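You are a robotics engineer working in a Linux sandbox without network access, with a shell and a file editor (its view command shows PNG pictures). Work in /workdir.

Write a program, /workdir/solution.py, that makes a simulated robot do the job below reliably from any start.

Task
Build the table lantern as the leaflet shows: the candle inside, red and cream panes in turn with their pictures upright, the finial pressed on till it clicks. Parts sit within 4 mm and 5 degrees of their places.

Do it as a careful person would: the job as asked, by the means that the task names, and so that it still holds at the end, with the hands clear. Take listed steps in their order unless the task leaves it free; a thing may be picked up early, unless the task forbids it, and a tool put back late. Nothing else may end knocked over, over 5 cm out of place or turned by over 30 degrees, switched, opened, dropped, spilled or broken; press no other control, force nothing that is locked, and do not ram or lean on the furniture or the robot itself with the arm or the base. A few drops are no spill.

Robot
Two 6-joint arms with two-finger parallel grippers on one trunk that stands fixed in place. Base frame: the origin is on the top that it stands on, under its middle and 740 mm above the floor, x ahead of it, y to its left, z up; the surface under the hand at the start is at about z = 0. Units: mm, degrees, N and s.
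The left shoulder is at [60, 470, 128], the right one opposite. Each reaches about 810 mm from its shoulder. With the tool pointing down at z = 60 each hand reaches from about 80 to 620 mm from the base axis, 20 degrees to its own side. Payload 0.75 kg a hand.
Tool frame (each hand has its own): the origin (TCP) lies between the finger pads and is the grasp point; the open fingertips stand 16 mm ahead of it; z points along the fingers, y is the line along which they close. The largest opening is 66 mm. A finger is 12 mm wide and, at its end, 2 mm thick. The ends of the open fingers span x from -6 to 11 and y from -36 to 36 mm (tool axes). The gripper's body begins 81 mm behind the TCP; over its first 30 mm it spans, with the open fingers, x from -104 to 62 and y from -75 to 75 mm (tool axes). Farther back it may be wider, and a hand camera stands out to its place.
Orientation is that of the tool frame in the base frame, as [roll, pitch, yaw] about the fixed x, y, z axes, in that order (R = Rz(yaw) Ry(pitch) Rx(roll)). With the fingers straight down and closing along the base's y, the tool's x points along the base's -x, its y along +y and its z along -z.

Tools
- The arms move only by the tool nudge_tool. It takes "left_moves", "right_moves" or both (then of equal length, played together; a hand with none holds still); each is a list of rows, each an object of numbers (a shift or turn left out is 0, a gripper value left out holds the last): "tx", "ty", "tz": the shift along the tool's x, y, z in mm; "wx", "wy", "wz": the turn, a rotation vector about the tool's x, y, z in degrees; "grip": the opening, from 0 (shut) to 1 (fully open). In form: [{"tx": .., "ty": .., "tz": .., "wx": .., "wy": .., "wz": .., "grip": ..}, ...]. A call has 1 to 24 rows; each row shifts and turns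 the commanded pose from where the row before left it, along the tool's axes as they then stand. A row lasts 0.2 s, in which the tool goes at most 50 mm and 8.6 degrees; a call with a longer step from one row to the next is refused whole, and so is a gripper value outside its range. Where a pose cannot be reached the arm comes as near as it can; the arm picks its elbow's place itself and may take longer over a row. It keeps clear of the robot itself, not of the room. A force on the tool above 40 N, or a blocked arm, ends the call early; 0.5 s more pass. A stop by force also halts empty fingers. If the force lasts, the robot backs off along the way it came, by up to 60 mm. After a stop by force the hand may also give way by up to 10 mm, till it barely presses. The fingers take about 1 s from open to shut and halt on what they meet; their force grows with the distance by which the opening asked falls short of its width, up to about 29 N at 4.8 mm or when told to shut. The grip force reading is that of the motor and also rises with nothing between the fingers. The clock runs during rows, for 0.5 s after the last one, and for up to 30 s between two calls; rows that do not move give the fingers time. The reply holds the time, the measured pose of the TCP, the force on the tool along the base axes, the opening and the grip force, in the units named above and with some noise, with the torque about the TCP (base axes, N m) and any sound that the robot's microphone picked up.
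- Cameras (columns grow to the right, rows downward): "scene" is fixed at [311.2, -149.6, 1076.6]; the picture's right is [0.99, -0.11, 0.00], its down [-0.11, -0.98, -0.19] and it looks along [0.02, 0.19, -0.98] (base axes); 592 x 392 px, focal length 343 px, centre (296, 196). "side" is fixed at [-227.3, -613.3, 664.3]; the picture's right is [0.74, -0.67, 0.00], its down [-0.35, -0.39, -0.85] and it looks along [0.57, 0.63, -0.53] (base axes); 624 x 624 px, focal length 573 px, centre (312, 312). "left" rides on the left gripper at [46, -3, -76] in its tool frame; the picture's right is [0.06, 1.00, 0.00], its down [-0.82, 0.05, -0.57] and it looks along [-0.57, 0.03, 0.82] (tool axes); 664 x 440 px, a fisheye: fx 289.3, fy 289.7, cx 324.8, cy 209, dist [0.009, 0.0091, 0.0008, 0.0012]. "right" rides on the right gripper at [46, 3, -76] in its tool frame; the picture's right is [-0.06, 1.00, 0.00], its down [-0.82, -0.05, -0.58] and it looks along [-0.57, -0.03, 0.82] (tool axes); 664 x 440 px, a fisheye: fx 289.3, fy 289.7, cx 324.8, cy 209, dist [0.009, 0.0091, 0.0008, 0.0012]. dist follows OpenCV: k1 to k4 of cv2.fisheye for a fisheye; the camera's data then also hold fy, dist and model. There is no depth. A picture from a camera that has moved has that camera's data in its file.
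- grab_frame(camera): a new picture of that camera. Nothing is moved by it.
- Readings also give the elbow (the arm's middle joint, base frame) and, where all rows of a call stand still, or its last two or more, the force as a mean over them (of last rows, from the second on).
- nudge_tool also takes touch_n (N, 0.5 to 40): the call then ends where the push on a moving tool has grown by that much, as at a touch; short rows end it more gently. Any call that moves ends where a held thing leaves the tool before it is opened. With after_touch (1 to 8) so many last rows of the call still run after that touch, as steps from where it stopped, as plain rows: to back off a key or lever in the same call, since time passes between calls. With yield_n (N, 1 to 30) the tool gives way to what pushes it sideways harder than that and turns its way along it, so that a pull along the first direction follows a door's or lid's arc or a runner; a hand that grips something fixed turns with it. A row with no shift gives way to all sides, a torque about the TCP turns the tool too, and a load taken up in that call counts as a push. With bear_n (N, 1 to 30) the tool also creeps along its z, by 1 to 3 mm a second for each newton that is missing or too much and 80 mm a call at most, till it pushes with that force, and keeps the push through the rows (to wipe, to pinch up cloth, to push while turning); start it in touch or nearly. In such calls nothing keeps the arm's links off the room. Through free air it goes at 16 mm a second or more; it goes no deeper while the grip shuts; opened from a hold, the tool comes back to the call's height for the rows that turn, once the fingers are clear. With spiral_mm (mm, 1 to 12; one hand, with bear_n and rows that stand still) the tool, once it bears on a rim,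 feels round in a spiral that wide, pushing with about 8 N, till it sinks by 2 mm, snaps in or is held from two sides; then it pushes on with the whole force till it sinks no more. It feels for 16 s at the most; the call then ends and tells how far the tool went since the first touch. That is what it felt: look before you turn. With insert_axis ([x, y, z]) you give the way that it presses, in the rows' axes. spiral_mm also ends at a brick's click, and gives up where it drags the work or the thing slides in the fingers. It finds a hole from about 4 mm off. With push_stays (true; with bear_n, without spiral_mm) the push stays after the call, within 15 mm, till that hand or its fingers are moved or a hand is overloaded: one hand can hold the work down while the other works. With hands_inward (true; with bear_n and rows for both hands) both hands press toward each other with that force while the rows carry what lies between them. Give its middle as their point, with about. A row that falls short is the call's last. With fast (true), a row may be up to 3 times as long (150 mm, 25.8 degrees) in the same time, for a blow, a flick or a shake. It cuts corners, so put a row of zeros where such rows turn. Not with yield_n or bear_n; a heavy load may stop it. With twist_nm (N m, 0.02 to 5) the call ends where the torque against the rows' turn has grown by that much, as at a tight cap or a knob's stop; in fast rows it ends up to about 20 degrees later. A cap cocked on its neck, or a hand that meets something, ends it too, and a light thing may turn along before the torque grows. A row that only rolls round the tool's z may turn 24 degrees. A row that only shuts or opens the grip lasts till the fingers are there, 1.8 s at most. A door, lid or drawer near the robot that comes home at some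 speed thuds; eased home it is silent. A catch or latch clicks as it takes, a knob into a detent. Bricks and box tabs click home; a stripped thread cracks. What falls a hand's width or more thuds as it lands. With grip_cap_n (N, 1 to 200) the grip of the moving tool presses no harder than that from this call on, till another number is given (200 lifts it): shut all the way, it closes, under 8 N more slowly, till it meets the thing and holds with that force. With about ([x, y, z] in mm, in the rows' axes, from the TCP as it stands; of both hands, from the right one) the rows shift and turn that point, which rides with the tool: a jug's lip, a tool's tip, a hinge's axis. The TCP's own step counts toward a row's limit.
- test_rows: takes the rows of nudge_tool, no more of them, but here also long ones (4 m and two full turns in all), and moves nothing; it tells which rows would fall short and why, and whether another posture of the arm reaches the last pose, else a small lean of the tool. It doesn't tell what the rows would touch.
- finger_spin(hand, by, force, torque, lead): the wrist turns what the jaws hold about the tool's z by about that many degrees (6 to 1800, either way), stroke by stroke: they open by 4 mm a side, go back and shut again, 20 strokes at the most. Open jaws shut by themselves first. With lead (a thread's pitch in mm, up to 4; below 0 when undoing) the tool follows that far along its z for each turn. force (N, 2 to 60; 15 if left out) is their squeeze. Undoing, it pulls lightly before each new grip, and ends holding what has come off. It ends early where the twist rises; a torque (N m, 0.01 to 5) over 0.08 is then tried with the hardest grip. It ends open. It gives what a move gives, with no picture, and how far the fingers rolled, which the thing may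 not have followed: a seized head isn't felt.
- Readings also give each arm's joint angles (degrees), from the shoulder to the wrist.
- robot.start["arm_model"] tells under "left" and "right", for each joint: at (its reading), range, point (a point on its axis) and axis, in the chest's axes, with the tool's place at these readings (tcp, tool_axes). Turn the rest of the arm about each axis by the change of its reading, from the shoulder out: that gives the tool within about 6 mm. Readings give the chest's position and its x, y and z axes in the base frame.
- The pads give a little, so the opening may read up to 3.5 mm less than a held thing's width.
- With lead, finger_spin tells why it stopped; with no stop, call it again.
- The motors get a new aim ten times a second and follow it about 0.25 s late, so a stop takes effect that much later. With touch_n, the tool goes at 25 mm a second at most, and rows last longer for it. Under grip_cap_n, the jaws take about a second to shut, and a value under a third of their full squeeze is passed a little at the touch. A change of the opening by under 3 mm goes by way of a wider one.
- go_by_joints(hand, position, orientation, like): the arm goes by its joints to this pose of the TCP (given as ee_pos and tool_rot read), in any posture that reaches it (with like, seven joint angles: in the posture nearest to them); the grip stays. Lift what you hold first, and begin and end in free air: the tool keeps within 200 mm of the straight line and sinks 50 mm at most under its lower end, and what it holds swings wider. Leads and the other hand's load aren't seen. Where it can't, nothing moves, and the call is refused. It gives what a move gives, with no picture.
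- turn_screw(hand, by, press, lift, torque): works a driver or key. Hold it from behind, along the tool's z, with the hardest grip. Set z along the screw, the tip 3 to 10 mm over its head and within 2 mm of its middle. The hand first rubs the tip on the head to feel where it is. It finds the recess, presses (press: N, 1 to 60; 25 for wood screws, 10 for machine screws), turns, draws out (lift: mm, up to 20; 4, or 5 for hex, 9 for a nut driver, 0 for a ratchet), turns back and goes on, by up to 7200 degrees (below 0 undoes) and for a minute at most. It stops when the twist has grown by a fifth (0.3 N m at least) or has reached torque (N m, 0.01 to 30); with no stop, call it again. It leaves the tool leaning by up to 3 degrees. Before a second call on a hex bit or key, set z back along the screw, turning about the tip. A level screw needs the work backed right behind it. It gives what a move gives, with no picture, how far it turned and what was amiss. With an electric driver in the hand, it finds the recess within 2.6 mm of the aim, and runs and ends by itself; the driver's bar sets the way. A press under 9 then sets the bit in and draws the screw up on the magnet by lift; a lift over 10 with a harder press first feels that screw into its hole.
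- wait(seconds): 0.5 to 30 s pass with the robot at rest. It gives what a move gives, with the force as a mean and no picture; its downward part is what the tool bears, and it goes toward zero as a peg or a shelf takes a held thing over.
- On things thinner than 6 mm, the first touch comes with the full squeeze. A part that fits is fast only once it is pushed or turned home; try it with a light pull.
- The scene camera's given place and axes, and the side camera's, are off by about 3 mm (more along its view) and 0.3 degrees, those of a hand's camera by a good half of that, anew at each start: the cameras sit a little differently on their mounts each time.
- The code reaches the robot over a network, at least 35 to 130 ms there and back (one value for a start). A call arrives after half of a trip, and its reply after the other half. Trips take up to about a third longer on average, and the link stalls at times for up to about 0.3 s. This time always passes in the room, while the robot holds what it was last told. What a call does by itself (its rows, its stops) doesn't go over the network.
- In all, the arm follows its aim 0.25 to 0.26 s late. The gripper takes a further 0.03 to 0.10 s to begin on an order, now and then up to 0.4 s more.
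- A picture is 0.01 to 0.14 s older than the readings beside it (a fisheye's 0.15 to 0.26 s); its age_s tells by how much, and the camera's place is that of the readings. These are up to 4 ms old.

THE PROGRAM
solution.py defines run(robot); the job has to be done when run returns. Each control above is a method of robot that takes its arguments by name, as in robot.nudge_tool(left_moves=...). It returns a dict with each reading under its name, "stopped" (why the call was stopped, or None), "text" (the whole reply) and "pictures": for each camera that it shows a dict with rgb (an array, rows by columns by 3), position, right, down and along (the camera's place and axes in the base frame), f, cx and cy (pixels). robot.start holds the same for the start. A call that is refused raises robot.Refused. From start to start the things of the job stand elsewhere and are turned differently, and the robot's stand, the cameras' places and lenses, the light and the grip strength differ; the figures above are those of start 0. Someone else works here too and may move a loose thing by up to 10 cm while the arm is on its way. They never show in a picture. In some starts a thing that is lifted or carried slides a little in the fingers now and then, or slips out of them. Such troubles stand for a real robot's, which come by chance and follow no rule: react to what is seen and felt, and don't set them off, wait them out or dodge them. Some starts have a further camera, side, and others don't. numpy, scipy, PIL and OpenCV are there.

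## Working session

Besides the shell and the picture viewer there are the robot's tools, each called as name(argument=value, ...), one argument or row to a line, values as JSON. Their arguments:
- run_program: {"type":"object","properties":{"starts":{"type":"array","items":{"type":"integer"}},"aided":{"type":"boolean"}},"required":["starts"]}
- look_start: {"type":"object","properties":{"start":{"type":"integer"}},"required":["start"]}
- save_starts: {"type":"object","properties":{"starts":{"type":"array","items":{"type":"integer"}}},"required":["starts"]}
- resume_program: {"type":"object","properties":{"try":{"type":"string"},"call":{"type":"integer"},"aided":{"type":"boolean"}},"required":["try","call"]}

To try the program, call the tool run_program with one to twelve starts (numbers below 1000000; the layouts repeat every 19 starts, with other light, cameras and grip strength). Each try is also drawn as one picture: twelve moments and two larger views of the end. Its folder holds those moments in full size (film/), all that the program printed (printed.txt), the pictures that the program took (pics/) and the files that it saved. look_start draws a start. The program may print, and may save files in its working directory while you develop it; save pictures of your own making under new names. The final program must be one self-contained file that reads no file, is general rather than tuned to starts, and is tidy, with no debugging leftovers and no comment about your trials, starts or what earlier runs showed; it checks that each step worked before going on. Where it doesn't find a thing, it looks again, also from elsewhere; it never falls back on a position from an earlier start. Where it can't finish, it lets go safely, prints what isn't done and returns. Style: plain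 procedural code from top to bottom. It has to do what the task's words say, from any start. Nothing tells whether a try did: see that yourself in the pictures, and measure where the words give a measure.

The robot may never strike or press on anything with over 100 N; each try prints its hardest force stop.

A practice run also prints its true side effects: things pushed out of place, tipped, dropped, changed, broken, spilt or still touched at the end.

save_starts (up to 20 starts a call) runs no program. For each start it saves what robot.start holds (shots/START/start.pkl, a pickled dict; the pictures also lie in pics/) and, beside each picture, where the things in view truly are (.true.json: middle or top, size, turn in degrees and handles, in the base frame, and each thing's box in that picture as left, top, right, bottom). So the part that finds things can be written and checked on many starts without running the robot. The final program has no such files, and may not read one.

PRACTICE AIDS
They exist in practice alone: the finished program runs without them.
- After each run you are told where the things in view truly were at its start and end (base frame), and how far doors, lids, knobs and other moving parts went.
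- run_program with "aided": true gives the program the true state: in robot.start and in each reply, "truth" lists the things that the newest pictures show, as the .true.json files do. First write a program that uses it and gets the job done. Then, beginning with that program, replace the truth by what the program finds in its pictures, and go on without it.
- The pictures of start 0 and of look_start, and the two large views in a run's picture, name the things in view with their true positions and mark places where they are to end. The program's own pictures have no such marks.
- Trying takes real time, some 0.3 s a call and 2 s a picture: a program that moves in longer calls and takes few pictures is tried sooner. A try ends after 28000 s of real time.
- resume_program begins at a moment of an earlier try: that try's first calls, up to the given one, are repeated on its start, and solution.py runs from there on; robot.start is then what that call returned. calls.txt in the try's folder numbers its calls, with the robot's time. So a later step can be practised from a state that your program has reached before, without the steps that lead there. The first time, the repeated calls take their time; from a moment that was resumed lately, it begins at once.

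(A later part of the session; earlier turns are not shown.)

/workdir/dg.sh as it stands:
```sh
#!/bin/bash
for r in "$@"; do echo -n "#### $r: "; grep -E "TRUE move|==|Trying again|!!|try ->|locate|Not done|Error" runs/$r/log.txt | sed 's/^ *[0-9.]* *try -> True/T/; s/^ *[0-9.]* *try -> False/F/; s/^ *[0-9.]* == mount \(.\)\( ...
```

```bash
cd /workdir && cat src/d_parts.py src/e_kin.py src/f_arm.py
```

```text
# ---------------------------------------------------------------- the parts' shapes

DECK = 26.0
PLINTH_RADIUS, FLANGE_RADIUS, FLANGE_TOP = 82.0, 88.0, 8.0
HOLE_RING, HOLE_RADIUS, WELL_RADIUS = 66.0, 4.9, 20.0
SLOT_RING, SLOT_HALF_LENGTH, SLOT_HALF_WIDTH = 57.13, 25.6, 3.1
FLOOR = 10.0

FINGER = [solid([(9, -0.7, 17.5), (-3, -0.7, 17.5), (9, 3, 17.5), (-3, 3, 17.5),
                 (18, 0.5, -33), (-18, 0.5, -33), (18, 24, -31), (-18, 24, -31)]),
          solid(np.r_[box(-18, 18, 0.5, 24, -34, -31), box(-29, 29, 3, 28, -56, -44), box(-29, 29, 3, 45, -80, -70)])]


def finger_bodies(tool, opening):
    sides = [tool @ np.diag([1, s, 1, 1]) @ pose((0, opening / 2, 0)) for s in (1, -1)]
    return [(piece, side) for side in sides for piece in FINGER]


def cavity_rims():
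    """The rims of the slots, the holes and the well, each with a test for being inside it."""
    rims = []
    a, b = SLOT_HALF_WIDTH, SLOT_HALF_LENGTH
    slot = np.concatenate([edge_line((s * a, -b, 0), (s * a, b, 0), (-s, 0, 0)) for s in (1, -1)]
                          + [edge_line((-a, s * b, 0), (a, s * b, 0), (0, -s, 0), 1.2) for s in (1, -1)])
    for k in range(6):
        rims.append((flat(0, 0, DECK, 30 + 60 * k) @ flat(SLOT_RING, 0), slot,
                     lambda p: np.minimum(a - np.abs(p[:, 0]), b - np.abs(p[:, 1]))))
        rims.append((flat(0, 0, DECK, 60 * k) @ flat(HOLE_RING, 0), edge_circle(HOLE_RADIUS, 0, 14, -1),
                     lambda p: HOLE_RADIUS - norm(p[:, :2], axis=1)))
    rims.append((flat(0, 0, DECK), edge_circle(WELL_RADIUS, 0, 40, -1), lambda p: WELL_RADIUS - norm(p[:, :2], axis=1)))
    return rims


def prism_edges(radius, z, dark=0.0):
    corners = ring(radius, z)
    return np.concatenate([edge_line(corners[k], corners[(k + 1) % 6], dark * ring(1, 0, 6, 30)[k], 3.5, 3) for k in range(6)])


RIMS = cavity_rims()
DECK_EDGES = prism_edges(PLINTH_RADIUS, DECK)
FOOT_EDGES = prism_edges(FLANGE_RADIUS, 0)


def plinth_outline(eye):
    """Rims count where a broad band of dark wall lies next to them."""
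    edges = []
    clear = 0.009 * norm(eye - (0, 0, DECK))
    for T, rim, inside in RIMS:
        seen_from = apply(inv(T), eye)
        wall = np.ones(len(rim), bool)
        for depth in (0.15, clear):
            p = rim[:, :3] + depth * rim[:, 6:9]
            wall &= inside(p + (p - seen_from) * (DECK - FLOOR) / max(seen_from[2], 1.0)) < 0
        edges.append(placed_edges(T, rim[wall]))
    outward = np.cross(DECK_EDGES[:, 3:6], (0, 0, 1))
    slope = ((eye - DECK_EDGES[:, :3]) * outward).sum(1) / max(eye[2] - DECK, 1.0)
    flange = (FLANGE_RADIUS - PLINTH_RADIUS) * 0.866 + slope * (DECK - FLANGE_TOP)
    edges.append(DECK_EDGES[(flange < 0) | (slope * (DECK - FLANGE_TOP) > clear)])
    return np.concatenate(edges)


def turned_outline(profile, creases=(), dark=0.0, step=2.0):
    """The outline of a round part with this profile of (radius, height), from the foot up."""
    profile = np.array([(0, profile[0][1])] + list(profile) + [(0, profile[-1][1])], float)
    runs = np.diff(profile, axis=0)
    normals = np.c_[runs[:, 1], -runs[:, 0]] / norm(runs, axis=1)[:, None]
    bodies = [(solid(np.r_[ring(max(r0 - 0.2, 0.1), z0 + 0.1, 20), ring(max(r1 - 0.2, 0.1), z1 - 0.1, 20)]), np.eye(4))
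              for (r0, z0), (r1, z1) in zip(profile, profile[1:]) if z1 - z0 > 0.5]

    def outline(eye):
        edges = []
        bearing, distance = np.arctan2(eye[1], eye[0]), np.hypot(eye[0], eye[1]) + 1e-6
        for k in range(1, len(runs)):
            (r, z), (nr, nz) = profile[k], normals[k]
            if normals[k - 1, 0] * nz - normals[k - 1, 1] * nr > 0.05 and r > 2:
                circle = edge_circle(r, z, int(max(16, 7 * r / step)))
                out = np.cross(circle[:, 3:6], (0, 0, 1))
                facing = [((eye - circle[:, :3]) * (n[0] * out + (0, 0, n[1]))).sum(1) > 0 for n in normals[k - 1:k + 1]]
                rim = facing[0] != facing[1]
                circle[rim, 6:9] = dark * (normals[k - 1, 0] * out[rim] + (0, 0, normals[k - 1, 1])
                                           + nr * out[rim] + (0, 0, nz))
                edges.append(circle[rim | (facing[0] & facing[1] & (z in creases))])
            cosine = (r * nr + (z - eye[2]) * nz) / (distance * max(nr, 1e-6))
            if abs(cosine) < 1 and norm(runs[k]) > 3:
                for a in bearing + np.arccos(cosine) * np.array([1, -1]):
                    out = np.array([np.cos(a), np.sin(a), 0])
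                    edges.append(edge_line(r * out + (0, 0, z), profile[k + 1, 0] * out + (0, 0, profile[k + 1, 1]),
                                           dark * out, max(1.5 * step, norm(runs[k]) / 16), 1.0))
        edges = np.concatenate(edges)
        return edges[~hidden(eye, edges[:, :3], bodies)]

    return outline


def box_edges(corners, step):
    """The twelve edges of a box, each with the normals of the two faces that meet there."""
    middle, edges = corners.mean(0), []
    for i, a in enumerate(corners):
        for axis, bit in enumerate((4, 2, 1)):
            if not i & bit:
                faces = np.delete(np.diag(np.sign(a - middle)), axis, 0)
                edges.append((edge_line(a, corners[i | bit], -faces.sum(0), step, 1.0), faces))
    return edges


PANE_HEIGHT, PANE_HALF_WIDTH, PANE_HALF_THICKNESS = 112.9, 24.65, 2.4
PICTURE_HALF_WIDTH, PICTURE_FOOT, PICTURE_TOP = 20.9, 15.9, 108.35
PANE_CORNERS = box(-PANE_HALF_THICKNESS, PANE_HALF_THICKNESS, -PANE_HALF_WIDTH, PANE_HALF_WIDTH, 0, PANE_HEIGHT)
PANE_EDGES = box_edges(PANE_CORNERS, 2.0)


def pane_outline(eye):
    edges = [line for line, faces in PANE_EDGES if ((faces @ (eye - line[0, :3])) > 0).sum() == 1]
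    x, y = np.sign(eye[0]) * PANE_HALF_THICKNESS, PICTURE_HALF_WIDTH
    if abs(eye[0]) > 0.08 * norm(eye):
        edges += [edge_line((x, s * y, PICTURE_FOOT), (x, s * y, PICTURE_TOP), (0, s, 0), 3.0) for s in (1, -1)]
        edges += [edge_line((x, -y, z), (x, y, z), (0, 0, s), 1.5) for z, s in ((PICTURE_FOOT, -1), (PICTURE_TOP, 1))]
    return np.concatenate(edges)


POST_HEIGHT, PEG = 124.0, 12.0
POST_PROFILE = [(2.6, 0), (4.3, 4), (4.3, PEG), (6.5, PEG), (6.5, POST_HEIGHT - PEG), (4.3, POST_HEIGHT - PEG),
                (4.3, POST_HEIGHT - 4), (2.6, POST_HEIGHT)]
CANDLE_PROFILE = [(19, 0), (19, 56), (17.8, 57.5), (1.5, 57.5), (3.9, 64.6), (0.5, 75)]
FINIAL_PROFILE = [(12.8, 0), (12.8, 15), (10.5, 15.1), (5, 20), (8.9, 24.5), (8.9, 28), (0.6, 39)]
KNOB_PROFILE = [(17, 44), (17, 58), (2.6, 58), (2.6, 70), (1.5, 71)]
POST_BANDS = np.concatenate([edge_circle(6.5, z, count) + np.r_[np.zeros(8), -1] for z, count in ((26.5, 30), (99.5, 30))])
plain_post_outline = turned_outline(POST_PROFILE, creases=(POST_HEIGHT,), dark=-1.0, step=1.0)
candle_outline = turned_outline(CANDLE_PROFILE)
finial_outline = turned_outline(FINIAL_PROFILE, creases=(15, 28), step=1.2)
knob_outline = turned_outline(KNOB_PROFILE, creases=(58,))


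def post_outline(eye):
    facing = ((eye - POST_BANDS[:, :3])[:, :2] * POST_BANDS[:, :2]).sum(1) > 0.3 * 6.5 * norm(eye[:2])
    return np.r_[plain_post_outline(eye), POST_BANDS[facing]]


EAVE_RADIUS, EAVE_FOOT, EAVE_TOP, KNOB_TOP, PIN_TOP = 96.0, 14.0, 18.0, 58.0, 71.0
RIB_RADIUS, RIB_COURSE = 1.7, [(96, 19.1), (55.3, 27.0), (24, 41.7)]
RIB_LINES = np.concatenate([edge_line(a, b, step=3.5, trim=4) for foot, head in zip(RIB_COURSE, RIB_COURSE[1:])
                            for a, b in zip(ring(*foot), ring(*head))])
EAVE_EDGES = prism_edges(EAVE_RADIUS, EAVE_FOOT), prism_edges(EAVE_RADIUS, EAVE_TOP)
ROOF_COVER = [(solid(corners), np.eye(4)) for corners in (
    np.r_[ring(95, 14), ring(95, 17), ring(55, 25)], np.r_[ring(55, 25), ring(24, 39.5)], np.r_[ring(19, 44, 12), ring(19, 60, 12)])]


def roof_outline(eye):
    low, high = EAVE_EDGES
    outside = ((eye - high[:, :3]) * np.cross(high[:, 3:6], (0, 0, 1))).sum(1) > 0
    side = np.cross(RIB_LINES[:, 3:6], eye - RIB_LINES[:, :3])
    side /= norm(side, axis=1)[:, None]
    edges = np.concatenate([high[~outside], low[outside]]
                           + [np.c_[RIB_LINES[:, :3] + s * RIB_RADIUS * side, RIB_LINES[:, 3:6], -s * side] for s in (1, -1)])
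    return np.r_[edges[~hidden(eye, edges[:, :3], ROOF_COVER)], knob_outline(eye)]


BAR_TOP, BAR_HALF_LENGTH = 19.0, 130.0
BARS = [(-105.0, 14.0), (0.0, 12.2), (90.0, 12.2)]
BAR_EDGES = [edge for x, half in BARS
             for edge in box_edges(box(x - half, x + half, -BAR_HALF_LENGTH, BAR_HALF_LENGTH, 5, BAR_TOP), 4.0)]
BAR_BODIES = [solid(box(x - half + 0.5, x + half - 0.5, -129.5, 129.5, 4, BAR_TOP - 0.3)) for x, half in BARS]


def rack_outline(eye):
    edges = []
    for line, faces in BAR_EDGES:
        if faces[1, 2] > 0:
            side = faces[0] @ (eye - line[0, :3]) / norm(eye - line[:, :3], axis=1) ** 2
            edges.append(np.c_[line[:, :6], np.outer(side > 0, faces[0])][(side < 0) | (side > 6e-4)])
    return np.concatenate(edges)


# ---------------------------------------------------------------- the arms' kinematics

JOINTS = [0, 1, 3, 4, 5, 6]


def make_chain(start, side):
    model = start['arm_model'][side]
    chest = from_axes(start['chest axes'], start['chest position'])
    axes = np.array(model['axis'], float)[JOINTS] @ chest[:3, :3].T
    return dict(axes=axes / norm(axes, axis=1)[:, None], points=apply(chest, np.array(model['point'])[JOINTS]),
                at=np.array(model['at'], float)[JOINTS], range=np.array(model['range'], float)[JOINTS],
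                tool=chest @ from_axes(model['tool_axes'], model['tcp']))


def links(chain, q):
    """The tool's pose, and the joints' axes and points, at the joint angles q."""
    T, axes, points = np.eye(4), np.empty((6, 3)), np.empty((6, 3))
    for j in range(6):
        axes[j], points[j] = T[:3, :3] @ chain['axes'][j], T[:3, :3] @ chain['points'][j] + T[:3, 3]
        step = pose(turn=chain['axes'][j] * (q[j] - chain['at'][j]))
        step[:3, 3] = chain['points'][j] - step[:3, :3] @ chain['points'][j]
        T = T @ step
    return T @ chain['tool'], axes, points


def forward(chain, q):
    return links(chain, q)[0]


def joint_rates(chain, q, point=None):
    """The tool's pose, and the motion of a point on it for a degree of each joint."""
    T, axes, points = links(chain, q)
    point = T[:3, 3] if point is None else point
    return T, np.r_[np.cross(axes, point - points).T * DEG, axes.T]


def solve(chain, T, q):
    """The joint angles near q that put the tool at T, or None."""
    q = np.array(q, float)
    for _ in range(30):
        here, rates = joint_rates(chain, q)
        miss = gap(T, here)
        if np.abs(miss).max() < 2e-3:
            return q
        step = np.linalg.solve(rates.T @ rates + 1e-4 * np.eye(6), rates.T @ miss)
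        q += step / max(1, np.abs(step).max() / 20)
    return None


def grip_pose(position, yaw, pitch=0.0):
    """The tool pointing down, its camera behind it as seen along yaw, its tip pitched ahead."""
    return flat(*position, yaw) @ pose(turn=(0, 180 - pitch, 0))


def rows_between(A, B):
    """Rows from pose A to pose B, rounded as the robot rounds them, each with the pose at which it ends."""
    whole, start, rows = gap(B, A), A, []
    count = int(max(1, np.ceil(norm(whole[:3]) / 48), np.ceil(norm(whole[3:]) / 8.4)))
    for k in range(count):
        step = motion(inv(A) @ moved(start, whole * (k + 1) / count))
        step = np.r_[step[:3].round(1), step[3:].round(2)]
        A = A @ pose(step[:3], step[3:])
        rows.append((dict(zip(('tx', 'ty', 'tz', 'wx', 'wy', 'wz'), map(float, step))), A))
    return rows


def read_pose(reply, side):
    T = pose(reply[side + '_ee_pos'])
    T[:3, :3] = Rotation.from_euler('xyz', reply[side + '_tool_rot'], degrees=True).as_matrix()
    return T


# ---------------------------------------------------------------- where the hands truly are
# The joints' readings, the arms' feet and the hand cameras' mounts are all a little off. These
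# errors are estimated together with the places of the large things, from every picture of them.

SIDES, LARGE = ('left', 'right'), ('plinth', 'rack', 'roof')
ERRORS = {'left': slice(0, 18), 'right': slice(18, 36), 'plinth': slice(36, 39), 'rack': slice(39, 42), 'roof': slice(42, 45)}
ARM_DOUBT = [1.0, 0.7, 0.7, 2.2, 2.2, 2.5] + [1.3] * 3 + [0.2] * 3 + [1.5] * 3 + [0.3] * 3


def make_world(robot):
    world = dict(robot=robot, x=np.zeros(45), P=np.diag(np.array(ARM_DOUBT * 2 + [100.0] * 9) ** 2),
                 rest=dict.fromkeys(LARGE, np.eye(4)), known=set(), parts=[], tray=None, leaflet=None, sounds='')
    for side in SIDES:
        tool = read_pose(robot.start, side)
        lens = dict(make_view(robot.start['pictures'][side]), side=side)
        world[side] = dict(chain=make_chain(robot.start, side), aim=tool, way=np.zeros(6), calibrated=False,
                           lens=lens, camera=inv(tool) @ lens['T'],
                           lag=np.array([[-0.2, -1.0, -0.45, -0.6, -0.3, -0.2], [0.2, 0.1, 0.45, 0.6, 0.3, 0.2]]))
    take_reply(world, robot.start)
    return world


def take_reply(world, reply):
    world['reply'] = reply
    world['sounds'] += str(reply.get('heard', ''))
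    for side in SIDES:
        arm, tool = world[side], read_pose(reply, side)
        angles = np.array(reply[side + '_joint angles'], float)[JOINTS]
        exact = solve(arm['chain'], tool, angles)
        arm['q'] = exact if exact is not None and np.abs(exact - angles).max() < 1.5 else angles
        arm['opening'] = reply[side + '_width']


def foot_error(world, side, x):
    foot = pose(world[side]['chain']['points'][0])
    return foot @ pose(x[12:15], x[15:18]) @ inv(foot)


def tool_pose(world, side, q=None, x=None):
    x = (world['x'] if x is None else x)[ERRORS[side]]
    q = world[side]['q'] if q is None else q
    return foot_error(world, side, x) @ forward(world[side]['chain'], q + x[:6])


def camera_mount(world, side, x=None):
    x = (world['x'] if x is None else x)[ERRORS[side]]
    return world[side]['camera'] @ pose(x[6:9], x[9:12])


def joints_for(world, side, T, near):
    """The joint readings at which the tool truly stands at T, or None."""
    x = world['x'][ERRORS[side]]
    q = solve(world[side]['chain'], inv(foot_error(world, side, x)) @ T, near + x[:6])
    return None if q is None else q - x[:6]


def thing_pose(world, name, x=None):
    a, b, yaw = (world['x'] if x is None else x)[ERRORS[name]]
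    return flat(a, b, 0, yaw) @ world['rest'][name]


def set_thing(world, name, T, shift, turn):
    k = ERRORS[name]
    world['x'][k] = T[0, 3], T[1, 3], yaw_of(T)
    world['rest'][name] = inv(flat(*T[:2, 3], 0, yaw_of(T))) @ T
    world['P'][k, :] = world['P'][:, k] = 0
    world['P'][k, k] = np.diag([shift, shift, turn]) ** 2
    world['known'].add(name)


def loosen(world, name, shift, turn):
    """Allows for a thing having been nudged."""
    world['P'][ERRORS[name], ERRORS[name]] += np.diag([shift, shift, turn]) ** 2


def error_rates(world, view, point, x, name=None):
    """How a thing at the point seems to move in a hand's picture with each of the errors."""
    side = view['side']
    rates = np.zeros((6, len(x)))
    camera = tool_pose(world, side, view['q'], x) @ camera_mount(world, side, x)
    foot = pose(world[side]['chain']['points'][0])
    rigid = [np.block([[T[:3, :3], np.cross(T[:3, :3].T * DEG, point - T[:3, 3]).T], [np.zeros((3, 3)), T[:3, :3]]])
             for T in (camera, foot)]
    rates[:, ERRORS[side]] = -np.hstack([joint_rates(world[side]['chain'], view['q'] + x[ERRORS[side]][:6], point)[1]] + rigid)
    if name:
        rates[[0, 1, 5], np.arange(len(x))[ERRORS[name]]] = 1
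    return rates


def unexplained(view, T):
    slack = spread_of(0.5, 0.25, T, view['T'][:3, 3])
    return slack @ slack.T + np.diag([0.1] * 3 + [0.1] * 3) ** 2


def doubt(world, view, T, name=None, extra=np.zeros((6, 6))):
    """One-sigma motions by which a thing may seem out of its expected place T in a hand's picture."""
    rates = error_rates(world, view, T[:3, 3], world['x'], name)
    return np.linalg.cholesky(rates @ world['P'] @ rates.T + unexplained(view, T) + extra @ extra.T)


def learn(world, view, name, found):
    """Takes in that a hand's picture showed the named thing as found."""
    side, x = view['side'], world['x']
    in_camera = inv(view['T']) @ found['T']
    noise = 2 * found['spread'] @ found['spread'].T + unexplained(view, found['T'])
    for _ in range(3):
        seen = tool_pose(world, side, view['q'], x) @ camera_mount(world, side, x) @ in_camera
        rates = error_rates(world, view, seen[:3, 3], x, name)
        gain = world['P'] @ rates.T @ inv(rates @ world['P'] @ rates.T + noise)
        x = world['x'] + gain @ (gap(seen, thing_pose(world, name, x)) + rates @ (x - world['x']))
    P = world['P'] - gain @ rates @ world['P']
    world['x'], world['P'] = x, (P + P.T) / 2
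    aim_view(world, view)
    found['T'] = view['T'] @ in_camera


def aim_view(world, view):
    view['tool'] = tool_pose(world, view['side'], view['q'])
    view['T'] = view['tool'] @ camera_mount(world, view['side'])
    view['blocks'] = finger_bodies(view['tool'], view['opening'])


def take_picture(world, camera):
    reply = world['robot'].grab_frame(camera=camera)
    world['sounds'] += str(reply.get('heard', ''))
    return make_view(reply['pictures'][camera])


def hand_view(world, side):
    """A picture from a hand's camera once the arm has come to rest."""
    take_reply(world, world['robot'].wait(seconds=0.5))
    view = take_picture(world, side)
    view.update(side=side, q=world[side]['q'].copy(), opening=world[side]['opening'])
    aim_view(world, view)
    return view


# ---------------------------------------------------------------- moving
# A joint stays stuck till its aim is some way off, and then trails it by that much. arm['lag'] holds
# this lag for moving backwards and forwards; it is added to every aim and learned anew from each move.
LAG_LIMIT = np.array([0.5, 1.4, 1.0, 1.0, 0.7, 0.5])


def nudge(world, side, rows, aim):
    """Plays rows that end at the aim. False if the robot stopped early."""
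    try:
        reply = world['robot'].nudge_tool(**{side + '_moves': list(rows)})
    except world['robot'].Refused as why:
        raise Trouble('a move of the %s arm was refused (%s)' % (side, why))
    take_reply(world, reply)
    world[side]['aim'] = read_pose(reply, side) if reply['stopped'] else aim
    return not reply['stopped']


def send(world, side, aims):
    """Plays the aims (poses in the terms of the readings). False if the robot stopped early."""
    rows = []
    for aim in aims:
        rows += rows_between(rows[-1][1] if rows else world[side]['aim'], aim)
    for k in range(0, len(rows), 24):
        some, ends = zip(*rows[k:k + 24])
        if not nudge(world, side, some, ends[-1]):
            return False
    return True


def set_grip(world, side, opening):
    rows = [dict(grip=float(np.clip(opening / 66.0, 0, 1))), dict(tx=0.0), dict(tx=0.0)]
    if not nudge(world, side, rows, world[side]['aim']) and opening > 0:
        nudge(world, side, rows, world[side]['aim'])


def drive(world, side, path, learning=True):
    """Moves the joints through the readings in path, with their lag made good."""
    arm = world[side]
    path = np.array([arm['q']] + list(path))
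    way, turning_point, aims = np.zeros(6), path[0].copy(), []
    for q in path[1:]:
        change = q - turning_point
        moving = (np.abs(change) > 0.02) | (change * way > 0)
        way = np.where(moving, np.sign(change), way)
        turning_point = np.where(moving, q, turning_point)
        aim = turning_point + arm['lag'].mean(0) + way * (arm['lag'][1] - arm['lag'][0]) / 2
        aims.append(forward(arm['chain'], aim))
    arm['way'] = way
    if not send(world, side, aims):
        return False
    if learning and np.abs(path[-1] - arm['q']).max() > 4:
        arm['aim'] = forward(arm['chain'], arm['q'] + aim - path[-1])
        return False
    for j in np.flatnonzero(way) if learning else []:
        k = int(way[j] > 0)
        stuck = way[j] * (arm['q'][j] - path[0, j]) < 0.03 and len(path) == 2
        arm['lag'][k, j] += np.clip(aim[j] - arm['q'][j] - arm['lag'][k, j], -1, 1) * (1.0 if stuck else 0.7)
    arm['lag'] = arm['lag'].mean(0) + np.outer([-1, 1], np.clip((arm['lag'][1] - arm['lag'][0]) / 2, 0.08, LAG_LIMIT))
    return True


def go_on(world, side, path):
    """Carries the last move on through the path. No joint turns back, so that its lag stays the same."""
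    arm = world[side]
    aim = solve(arm['chain'], arm['aim'], arm['q'])
    changes = np.array(path) - arm['q']
    changes[(changes * arm['way'] < 0) & (np.abs(changes[-1]) < 0.2)] = 0
    return send(world, side, [forward(arm['chain'], aim + change) for change in changes])


def line_path(world, side, poses, stride=30.0, swing=6.0, start=None):
    """Joint readings along straight lines through the poses, or None if one is out of reach."""
    q = world[side]['q'] if start is None else start
    here, path = tool_pose(world, side, q), []
    for T in poses:
        d = gap(T, here)
        count = int(max(1, np.ceil(norm(d[:3]) / stride), np.ceil(norm(d[3:]) / swing)))
        for k in range(count):
            q = joints_for(world, side, moved(here, d * (k + 1) / count), q)
            if q is None:
                return None
            path.append(q)
        here = T
    return path
```

```bash
cd /workdir && ./dg.sh $(cd runs; ls -d 022*); cat exp/log.py; cat exp/drop.py; cat t15.py off.py
```

```text
#### 022_start1: Lpl Lro Lfi Lca 99.3 TRUE move lantern plinth [329.0, -9.0, 13.0] -79.0 -> [263.0, 11.0, 13.0] -80.0 0 <the plinth is not within easy reach.> <the plinth is not within easy reach.> <the plinth is not within easy reach.> <the plinth is not within easy reach.> <the plinth is not within easy reach.> <the plinth is not within easy reach.> <the plinth is not within easy reach.> Not done the plinth is not within easy reach 274.0 == set_aside finial <the finial slipped out of the fingers> Lfi 305.0 TRUE move brass finial [455.0, -93.0, 79.0] 2.0 -> [480.0, -59.0, 12.0] 1.0 90 308.1 == set_aside finial <neither arm can move the finial.> Lfi 317.2 == set_aside finial <neither arm can move the finial.> Lfi 326.3 == set_aside finial <neither arm can move the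 finial.> Lfi 335.1 == set_aside finial <neither arm can move the finial.> Lfi 344.2 == set_aside finial <neither arm can move the finial.> Lfi 353.1 == set_aside finial <neither arm can move the finial.> Lfi 361.9 == set_aside finial <neither arm can move the finial.> Lfi 370.8 == set_aside finial Not done neither arm can move the finial <the roof is not where it was.> Lro 
#### 022_start14: Lpl Lro Lfi Lca ca:<the candle slipped out of the fingers.> ca:Lca 103.1 TRUE move battery candle [143.0, -148.0, 91.0] 14.0 -> [127.0, -167.0, 19.0] -42.0 90 106.0 == set_aside candle Lca 146.8 TRUE move battery candle [117.0, -152.0, 80.0] -45.0 -> [129.0, -161.0, 38.0] -45.0 0 T 192.7 == set_aside finial <the finial slipped out of the fingers> Lfi 230.3 TRUE move brass finial [386.0, 80.0, 58.0] 88.0 -> [395.0, 123.0, 12.0] -27.0 90 233.4 == set_aside finial Lfi 275.8 TRUE move brass finial [367.0, 129.0, 54.0] 32.0 -> [365.0, 129.0, 12.0] 30.0 90 278.7 == set_aside finial Lfi 312.3 TRUE move brass finial [367.0, 130.0, 55.0] 31.0 -> [364.0, 130.0, 12.0] 30.0 90 <neither arm can carry the finial to its place.> Lfi 323.0 == set_aside finial Lfi 360.6 TRUE move brass finial [109.0, 263.0, 56.0] -15.0 -> [109.0, 260.0, 12.0] -16.0 90 363.5 == set_aside finial Lfi 399.9 TRUE move brass finial [9.0, 262.0, 51.0] -13.0 -> [8.0, 262.0, 12.0] -16.0 90 <neither arm can carry the finial to its place.> Lfi 410.8 == set_aside finial Lfi 444.4 TRUE move brass finial [-12.0, 234.0, 52.0] -29.0 -> [-11.0, 235.0, 12.0] -31.0 90 447.3 == set_aside finial Lfi 484.1 TRUE move brass finial [11.0, 261.0, 54.0] -14.0 -> [9.0, 262.0, 12.0] -16.0 90 <neither arm can carry the finial to its place.> Lfi 494.9 == set_aside finial Lfi 532.9 TRUE move brass finial [10.0, 262.0, 53.0] -14.0 -> [10.0, 263.0, 12.0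] -16.0 90 535.8 == set_aside finial Lfi 569.9 TRUE move brass finial [8.0, 263.0, 53.0] -16.0 -> [9.0, 262.0, 12.0] -16.0 90 <neither arm can carry the finial to its place.> Lfi 580.6 == set_aside finial Lfi 620.0 TRUE move brass finial [10.0, 263.0, 52.0] -14.0 -> [9.0, 263.0, 12.0] -15.0 90 622.9 == set_aside finial Lfi 658.6 TRUE move brass finial [11.0, 263.0, 52.0] -14.0 -> [9.0, 262.0, 12.0] -16.0 90 <neither arm can carry the finial to its place.> Lfi 669.6 == set_aside finial Lfi 705.0 TRUE move brass finial [10.0, 262.0, 53.0] -14.0 -> [9.0, 262.0, 12.0] -16.0 90 707.9 == set_aside finial Lfi 741.6 TRUE move brass finial [9.0, 263.0, 52.0] -13.0 -> [9.0, 263.0, 12.0] -16.0 90 <neither arm can carry the finial to its place.> Lfi 752.8 == set_aside finial Lfi 789.9 TRUE move brass finial [11.0, 264.0, 54.0] -12.0 -> [10.0, 263.0, 12.0] -16.0 90 793.1 == set_aside finial <the finial slipped out of the fingers.> Lfi 817.0 TRUE move brass finial [10.0, 263.0, 12.0] -16.0 -> [13.0, 213.0, 12.0] 7.0 90 820.1 == set_aside finial Lfi 860.8 TRUE move brass finial [-4.0, 165.0, 65.0] -171.0 -> [6.0, 166.0, 20.0] -173.0 0 <the roof is not where it was.> Lro 
#### 022_start16: Lpl Lro Lfi Lca 87.5 TRUE move lantern plinth [338.0, 37.0, 13.0] -85.0 -> [396.0, 14.0, 13.0] -84.0 0 Lpl <the plinth was not where it had been.> 139.8 TRUE move lantern plinth [396.0, 14.0, 13.0] -84.0 -> [283.0, 42.0, 13.0] -83.0 0 139.8 TRUE move battery candle [177.0, 47.0, 38.0] 89.0 -> [168.0, 46.0, 38.0] 89.0 0 ca:<the candle slipped out of the fingers.> ca:Lca <the left arm has no clear way.> ca:Lca <the left arm has no clear way.> ca:Lca <the left arm has no clear way.> ca:Lca <the left arm has no clear way.> ca:Lca <the left arm has no clear way.> ca:Lca <the left arm has no clear way.> ca:Lca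 Not done the left arm has no clear way 171.0 == set_aside finial <the left arm has no clear way> Lfi <the left arm has no clear way.> Lfi <the left arm has no clear way.> Lfi <the left arm has no clear way.> Lfi <the left arm has no clear way.> Lfi <the left arm has no clear way.> Lfi <the left arm has no clear way.> Lfi <the left arm has no clear way.> Lfi Not done the left arm has no clear way Not done the left arm has no clear way <the left arm has no clear way.> <the left arm has no clear way.> 
#### 022_start4: Lpl Lro Lfi Lca 106.8 TRUE move lantern plinth [367.0, 33.0, 13.0] -64.0 -> [289.0, 32.0, 13.0] -65.0 0 ca:<the candle slipped out of the fingers.> ca:Lca 142.3 TRUE move battery candle [168.0, 55.0, 95.0] 97.0 -> [80.0, -26.0, 19.0] 27.0 90 145.9 == set_aside candle <the candle is not where it was.> ca:Lca 187.5 == set_aside candle Lca 246.0 TRUE move battery candle [126.0, 191.0, 81.0] -109.0 -> [125.0, 188.0, 38.0] -110.0 0 T 298.4 == set_aside finial <the finial slipped out of the fingers> Lfi 334.3 TRUE move brass finial [205.0, -136.0, 82.0] 74.0 -> [227.0, -50.0, 11.0] -115.0 103 341.4 == set_aside finial <neither arm can move the finial.> Lfi 353.1 == set_aside finial <neither arm can move the finial.> Lfi 365.6 == set_aside finial <neither arm can move the finial.> Lfi 379.5 == set_aside finial <neither arm can move the finial.> Lfi 389.2 == set_aside finial <neither arm can move the finial.> Lfi 398.7 == set_aside finial <neither arm can move the finial.> Lfi 408.2 == set_aside finial <neither arm can move the finial.> Lfi 417.9 == set_aside finial Not done neither arm can move the finial <the roof is not where it was.> Lro 
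#### 022_start6: Lpl Lro Lfi Lca 85.4 TRUE move lantern plinth [229.0, -12.0, 13.0] -20.0 -> [153.0, -10.0, 13.0] -21.0 0 Lpl <the plinth was not where it had been.> 126.7 TRUE move lantern plinth [153.0, -10.0, 13.0] -21.0 -> [185.0, 10.0, 13.0] -21.0 0 ca:126.7 == set_aside candle <neither arm can move the candle.> ca:Lca <the candle slipped out of the fingers.> ca:Lca 176.4 TRUE move battery candle [-12.0, -197.0, 95.0] -121.0 -> [-17.0, -251.0, 19.0] 137.0 90 179.6 == set_aside candle Lca 221.7 TRUE move battery candle [-29.0, -217.0, 81.0] -119.0 -> [-33.0, -211.0, 38.0] -118.0 0 T 267.9 == set_aside finial <the finial slipped out of the fingers> Lfi 302.9 TRUE move brass finial [202.0, -278.0, 84.0] 77.0 -> [224.0, -323.0, 16.0] 16.0 103 306.0 == set_aside finial <neither arm can move the finial.> Lfi 315.4 == set_aside finial <neither arm can move the finial.> Lfi 324.9 == set_aside finial <neither arm can move the finial.> Lfi 334.3 == set_aside finial <neither arm can move the finial.> Lfi 343.6 == set_aside finial <neither arm can move the finial.> Lfi 352.9 == set_aside finial <neither arm can move the finial.> Lfi 362.4 == set_aside finial <neither arm can move the finial.> Lfi 372.3 == set_aside finial Not done neither arm can move the finial <the roof is not where it was.> Lro 490.6 !! stopped in row 3 (right hand):the held thing left the tool; the commanded pose is now the measured one | None [[0.8, -0.5, -0.1], [0.5, 0.6, 3.0]] [66.1, 0.0] <the roof slipped out of the fingers.> Lro 498.6 TRUE move brass finial [224.0, -322.0, 16.0] 15.0 -> [225.0, -323.0, 16.0] 13.0 106 519.8 !! stopped in row 3 (right hand):the held thing left the tool; the commanded pose is now the measured one | None [[-0.5, 0.5, 0.3], [0.6, 0.1, 3.5]] [66.1, 0.0] Not done the roof slipped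 out of the fingers 


# ---- development logging
import pickle, time, traceback
np.set_printoptions(precision=2, suppress=True, linewidth=200)
LOG = []
_out = open('log.txt', 'w'); _print = print
def print(*a):
    _print(*a, file=_out, flush=True)
    if str(a[0]).startswith(('Not done', 'Traceback', 'The lantern')): _print(*a)
STATE = {}
def T_(): return '%6.1f' % STATE['w']['reply']['time']
def _wrap(name, after=None, before=None):
    inner = globals()[name]
    def outer(*a, **k):
        if before: before(*a, **k)
        r = inner(*a, **k)
        if after: after(r, *a, **k)
        return r
    globals()[name] = outer
def _keep(v, w, *a):
    LOG.append(dict(tag=v.get('side', 'scene'), time=w['reply']['time'], v={k: x for k, x in v.items() if k not in ('light', 'ridges', 'rgb', 'tints')},
                    jpg=cv2.imencode('.png', v['rgb'].astype(np.uint8))[1], fits=[], x=w['x'].copy(), truth=STATE.get('truth')))
    v['id'] = len(LOG) - 1
_wrap('make_world', lambda w, r: STATE.update(w=w))
_wrap('hand_view', _keep); _wrap('clear_scene_view', _keep)
def _oname(o): return next((n for n in ('plinth', 'rack', 'roof', 'pane', 'post', 'candle', 'finial') if globals()[n + '_outline'] is o), 'plinth')
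def _fit(r, views, o, T, spread, bodies=(), search=True):
    v = views[0]
    LOG[v['id']]['fits'].append(dict(edges=visible_edges(v, o, r['T'], bodies)[:, :3].astype(np.float32), name=_oname(o), T0=T, spread=spread, bodies=bodies if not isinstance(bodies, list) else [(b.astype(np.float32), t.astype(np.float32)) for b, t in bodies], cam=v['T'].copy(), blocks=v['blocks'], r=dict(r)))
    print('     fit', v['id'], _oname(o), '%.2f %d' % (r['share'], r['count']), gap(r['T'], T))
_wrap('fit', _fit)
def _reply(r, w, reply):
    if reply.get('stopped') or reply.get('heard'): print(T_(), '!!', reply.get('stopped'), '|', reply.get('heard'), [reply[s + '_contact_force'] for s in SIDES], [reply[s + '_width'] for s in SIDES])
_wrap('take_reply', _reply)
TRUE = {}
def _truth(reply):
    th = reply.get('truth')
    th = th.get('things', []) if isinstance(th, dict) else th or []
    for t in th:
        if t['name'] in ('lantern plinth', 'lantern roof', 'battery candle', 'brass finial'):
            old = TRUE.get(t['name'])
            held = any(p['frame'] in SIDES and p['kind'] in t['name'] for p in STATE['w']['parts'])
            if old is not None and not held and (norm(np.subtract(old['centre'], t['centre'])) > 1.5 or abs(wrap(old['yaw'] - t['yaw'])) > 1.5):
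                print(T_(), 'TRUE move', t['name'], old['centre'], old['yaw'], '->', t['centre'], t['yaw'], t['tilt'])
            TRUE[t['name']] = t
    STATE['truth'] = th
def _where(w, part, seat):
    th = STATE.get('truth') or []
    if 'lantern plinth' not in TRUE: return
    c = apply(part_pose(w, part), (0, 0, 0.5 * part['skin'][:, 2].max()))
    th = [t for t in th if part['kind'] in t['name']]
    if not th: return
    t = min(th, key=lambda t: norm(c - t['centre']))
    pl = TRUE['lantern plinth']; P = flat(*pl['centre'][:2], 0, pl['yaw'] + 60 * round(wrap(yaw_of(thing_pose(w, 'plinth')) - pl['yaw']) / 60))
    print('   TRUE', t['name'], 'off', apply(inv(P @ seat), t['centre'])[:2], 'foot', t['foot_top_z'][0], 'tilt', t['tilt'], 'yaw', round(wrap(t['yaw'] - yaw_of(P @ seat) + 90, 60), 1))
class _Robot:
    def __init__(s, r): s.r = r; s.start = r.start; s.Refused = r.Refused
    def __getattr__(s, n):
        def call(**k):
            reply = getattr(s.r, n)(**k)
            if n == 'grab_frame': _truth(reply)
            return reply
        return call
for _n in ('locate', 'confirm_large', 'confirm_small', 'drag_plinth'): _wrap(_n, before=lambda w, *a, _n=_n, **k: print(T_(), _n, *[x for x in a if not isinstance(x, (list, dict))]))
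for _n in ('mount', 'set_aside'): _wrap(_n, before=lambda w, p, *a, _n=_n, **k: print(T_(), '==', _n, p['name']))
_wrap('mount', lambda r, w, p, s: _where(w, p, s))
_wrap('seat_miss', lambda r, w, v, p: print('   ', p['name'], 'sits off by', r))
_wrap('see_loose', lambda r, w, v, p, place: print('    loose', p['name'], None if r is None else (r[:3, 3], r[:3, 2])))
_wrap('see_tray', lambda r, w, v: w['tray'] is None or print('    tray', motion(w['tray'])[[0, 1, 5]]))
_wrap('plan_carry', lambda r, w, p, *a, **k: print(T_(), ' plan', p['name'], '%.2f' % r['cost'], *([r['side'], r['hold']['style'], round(lean_of(r['hold']['grasp'] @ np.diag([1, -1, -1, 1]))), r['hold']['tilt'], r['turn'], round(yaw_of(r['end']))] if 'side' in r else [])))
_wrap('go_round', lambda r, w, s, T: print(T_(), '  travel', s, T[:3, 3].round(), gap(tool_pose(w, s), T)[:3], w[s]['q'].round()))
_wrap('settle', lambda r, w, s, T, tol, point=(0, 0, 0), **k: print(T_(), '  settle', apply(tool_pose(w, s), point) - apply(T, point), gap(tool_pose(w, s), T)[3:]))
_wrap('go_on', lambda r, w, s, path: print(T_(), '  go_on', gap(tool_pose(w, s), tool_pose(w, s, path[-1])), w['reply'][s + '_contact_force']))
_wrap('try_seat', lambda r, w, p, aim: print(T_(), '  try ->', r), lambda w, p, aim: print(T_(), '  try from', motion(inv(aim) @ part_pose(w, p)), 'in hand', motion(inv(p['grasped']) @ p['at'])))
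_wrap('set_grip', lambda r, w, s, o: print(T_(), '  grip', s, o, w[s]['opening']))
_wrap('survey', lambda r, w: print(T_(), 'survey', w['x'], [(p['name'], part_pose(w, p)[:3, 3]) for p in w['parts'] if p['kind'] != 'post'], w['tray'] if w['tray'] is None else motion(w['tray']), w['leaflet'] if w['leaflet'] is None else motion(w['leaflet'])))
_run = run
def run(robot):
    try: _run(_Robot(robot))
    except Exception: print(traceback.format_exc())
    finally: pickle.dump(LOG, open('log.pkl', 'wb'))


# ---- practice only: fumble parts on purpose
def fumble(world, part, rng, tilt):
    side = part['frame']
    if tilt:
        straight(world, side, tool_pose(world, side) @ pose(turn=(rng.choice([-1, 1]) * rng.uniform(0, 25), -tilt, 0)), 12)
    set_grip(world, side, 66); set_grip(world, side, 0)
    rise(world, side, 10)
def run(robot):
    global lift_off
    world = make_world(robot)
    rng = np.random.default_rng(int(abs(robot.start['right_ee_pos'][0]) * 10))
    real, todo = lift_off, {'candle': 35, 'finial': 30}
    def lift_off(world, part):
        real(world, part)
        if part['name'] in todo:
            fumble(world, part, rng, todo.pop(part['name']))
    try:
        persist(survey, world, tries=3)
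        for step in (make_room, mount_candle):
            persist(step, world)
    except Trouble as t: print('Not done', t)
    try:
        try: set_aside(world, part_named(world, 'finial'))
        except Trouble as t: print('Trying again:', t)
        persist(ready_finial, world)
        print('The lantern: finial ready', part_pose(world, part_named(world, 'finial'))[:3, 2:])
    except Trouble as t: print('Not done', t)
    try:
        roof = part_named(world, 'roof')
        grip(world, roof, plan_mount(world, roof, thing_pose(world, 'plinth'), ROOF_SEAT)); lift_off(world, roof)
        home = thing_pose(world, 'roof'); inside = apply(inv(world['tray']), home[:3, 3])
        goal = apply(world['tray'], (inside[0] - 20, -rng.uniform(70, 125), 15))
        carry(world, roof, flat(*goal[:2], 60, yaw_of(part_pose(world, roof))), 12)
        carry(world, roof, flat(*goal, yaw_of(part_pose(world, roof))), 5)
        try: fumble(world, roof, rng, 0)
        except Trouble as t: print('Trying again:', t)
        def again(world):
            if not roof['found']: find_again(world, roof)
            print('The lantern: roof', motion(part_pose(world, roof)), lean_of(part_pose(world, roof)))
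            grip(world, roof, plan_mount(world, roof, thing_pose(world, 'plinth'), ROOF_SEAT)); lift_off(world, roof)
            print('The lantern: roof in hand', motion(inv(roof['grasped']) @ roof['at']))
        persist(again, world, tries=3)
        roof['home'] = None, home
    except Trouble as t: print('Not done', t)
    for side in SIDES: withdraw(world, side)
from off import *
import off
rng=np.random.default_rng(int(sys.argv[1]))
for k in range(int(sys.argv[2])):
    s=int(rng.integers(19));L=layout(s);n=('candle','finial')[k%2]
    st=pickle.load(open(f'shots/{s}/start.pkl','rb'))
    class R: start=st
    w=make_world(R)
    for m in('plinth','rack','roof'): set_thing(w,m,L[m],1,1)
    w['tray']=L['rack']@flat(-17,-538);w['leaflet']=L['rack']@flat(160,-250)
    for j,at in enumerate(RACKED_PANES): add_part(w,'pane%d'%j,'pane','rack',at)
    for j,at in enumerate(RACKED_POSTS): add_part(w,'post%d'%j,'post','rack',at)
    add_part(w,'roof','roof','roof',np.eye(4))
    for m in('candle','finial'): add_part(w,m,m,None,resting(L[m]))
    p=part_named(w,n)
    for _ in range(100):
        xy=L[n][:2,3]+rng.uniform(-90,90,2);T=flat(*xy,level_at(w,xy),rng.uniform(0,360))@tipped(p,90)
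        if room_for(surroundings(w,[n]),apply(T,p['skin']))>0.5 and level_at(w,xy)<10: break
    p['at']=T;t=time.time()
    got={}
    def g(w,p,plan): got.update(plan);raise Trouble('ok')
    core.grip=g
    try: set_aside(w,p)
    except Trouble as e: pass
    print(s,n,xy.round(),round(bearing_of(T[:3,2])),'room %.0f'%room_for(surroundings(w,[n]),apply(T,p['skin'])),*(['%.1f'%got['cost'],got['side'],round(lean_of(got['hold']['grasp']@np.diag([1,-1,-1,1]))),got['hold']['tilt']] if got else ['NONE']),'%.0fs'%(time.time()-t))
from lay import *
import core
def fake(s,L=None,verbose=False):
    st=pickle.load(open(f'shots/{s}/start.pkl','rb'));L=L or layout(s)
    class R: start=st
    w=make_world(R);out=[];rows=[0]
    def drive(w,side,path,learning=True): w[side]['q']=np.array(path[-1]);rows[0]+=len(path)+2.5;return True
    def grip(w,side,o):
        if o==0:
            c=[(norm((part_pose(w,p)@flat(0,0,0,t)@h['grasp']-tool_pose(w,side))[:3,3]),h['width']) for p in w['parts'] for h in p['holds'] for t in(0,180)];d,o=min(c);o=o if d<5 else 52
        w[side]['opening']=o;rows[0]+=10
    def hv(w,side): rows[0]+=4;return dict(tool=tool_pose(w,side),side=side)
    core.press_home=lambda w,s:w.update(sounds='click');core.see_tray=lambda *a:None
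    def loc(w,n,sc=None):
        p=part_named(w,n);p['found']=True
        if lean_of(p['at'])<30: p['at']=flat(*p['at'][:2,3],level_at(w,p['at'][:2,3]))
    core.locate=loc;core.drive=drive;core.go_on=drive;core.set_grip=grip;core.hand_view=hv
    core.see_lantern=lambda w,v:thing_pose(w,'plinth');core.see_held=lambda *a,**k:True;core.see=lambda w,v,n,y=0:thing_pose(w,n);core.see_part=lambda w,v,p,T,*a:T;core.fit=lambda v,o,T,*a:dict(T=T,score=1,share=1)
    core.print=lambda *a:None if 'off by' in str(a) else out.append(str(a))
    if not hasattr(core,'pc'): core.pc=core.plan_carry;core.sa=core.set_aside
    def pc(w,p,*a,**k):
        r=core.pc(w,p,*a,**k);out.append('%s%.1f%s'%(p['name'][:2],r['cost'],'' if 'side' not in r else r['side'][0]+r['hold']['style'][0].replace('t','')+'%d'%round(lean_of(r['hold']['grasp']@np.diag([1,-1,-1,1])))));return r
    core.plan_carry=pc
    core.set_aside=lambda w,p,*k:(out.append('ASIDE'),core.sa(w,p,*k))
    for n in('plinth','rack','roof'): set_thing(w,n,L[n],1,1)
    w['tray']=L['rack']@flat(-17,-538);w['leaflet']=L['rack']@flat(160,-250)
    for k,at in enumerate(RACKED_PANES): add_part(w,'pane%d'%k,'pane','rack',at)['red']=k<3
    for k,at in enumerate(RACKED_POSTS): add_part(w,'post%d'%k,'post','rack',at)
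    add_part(w,'roof','roof','roof',np.eye(4))
    for n in('candle','finial'): add_part(w,n,n,None,resting(L[n]))
    for side in SIDES: w[side]['calibrated']=True
    t=time.time()
    try:
        for side in SIDES: park(w,side)
        persist(make_room,w,tries=2);out.append('drag%s'%(thing_pose(w,'plinth')-L['plinth'])[:2,3].round())
        mount_candle(w);ready_finial(w)
        for part,seat in build_order(w): persist(mount,w,part,seat,tries=1)
        for side in SIDES: park(w,side)
    except Trouble as e: out.append('FAIL %s'%e)
    print(s,' '.join(out),'cpu %.0f sim %.0f'%(time.time()-t,rows[0]*.2),flush=True)
if __name__=='__main__':
    for s in map(int,sys.argv[1:]): fake(s)
```

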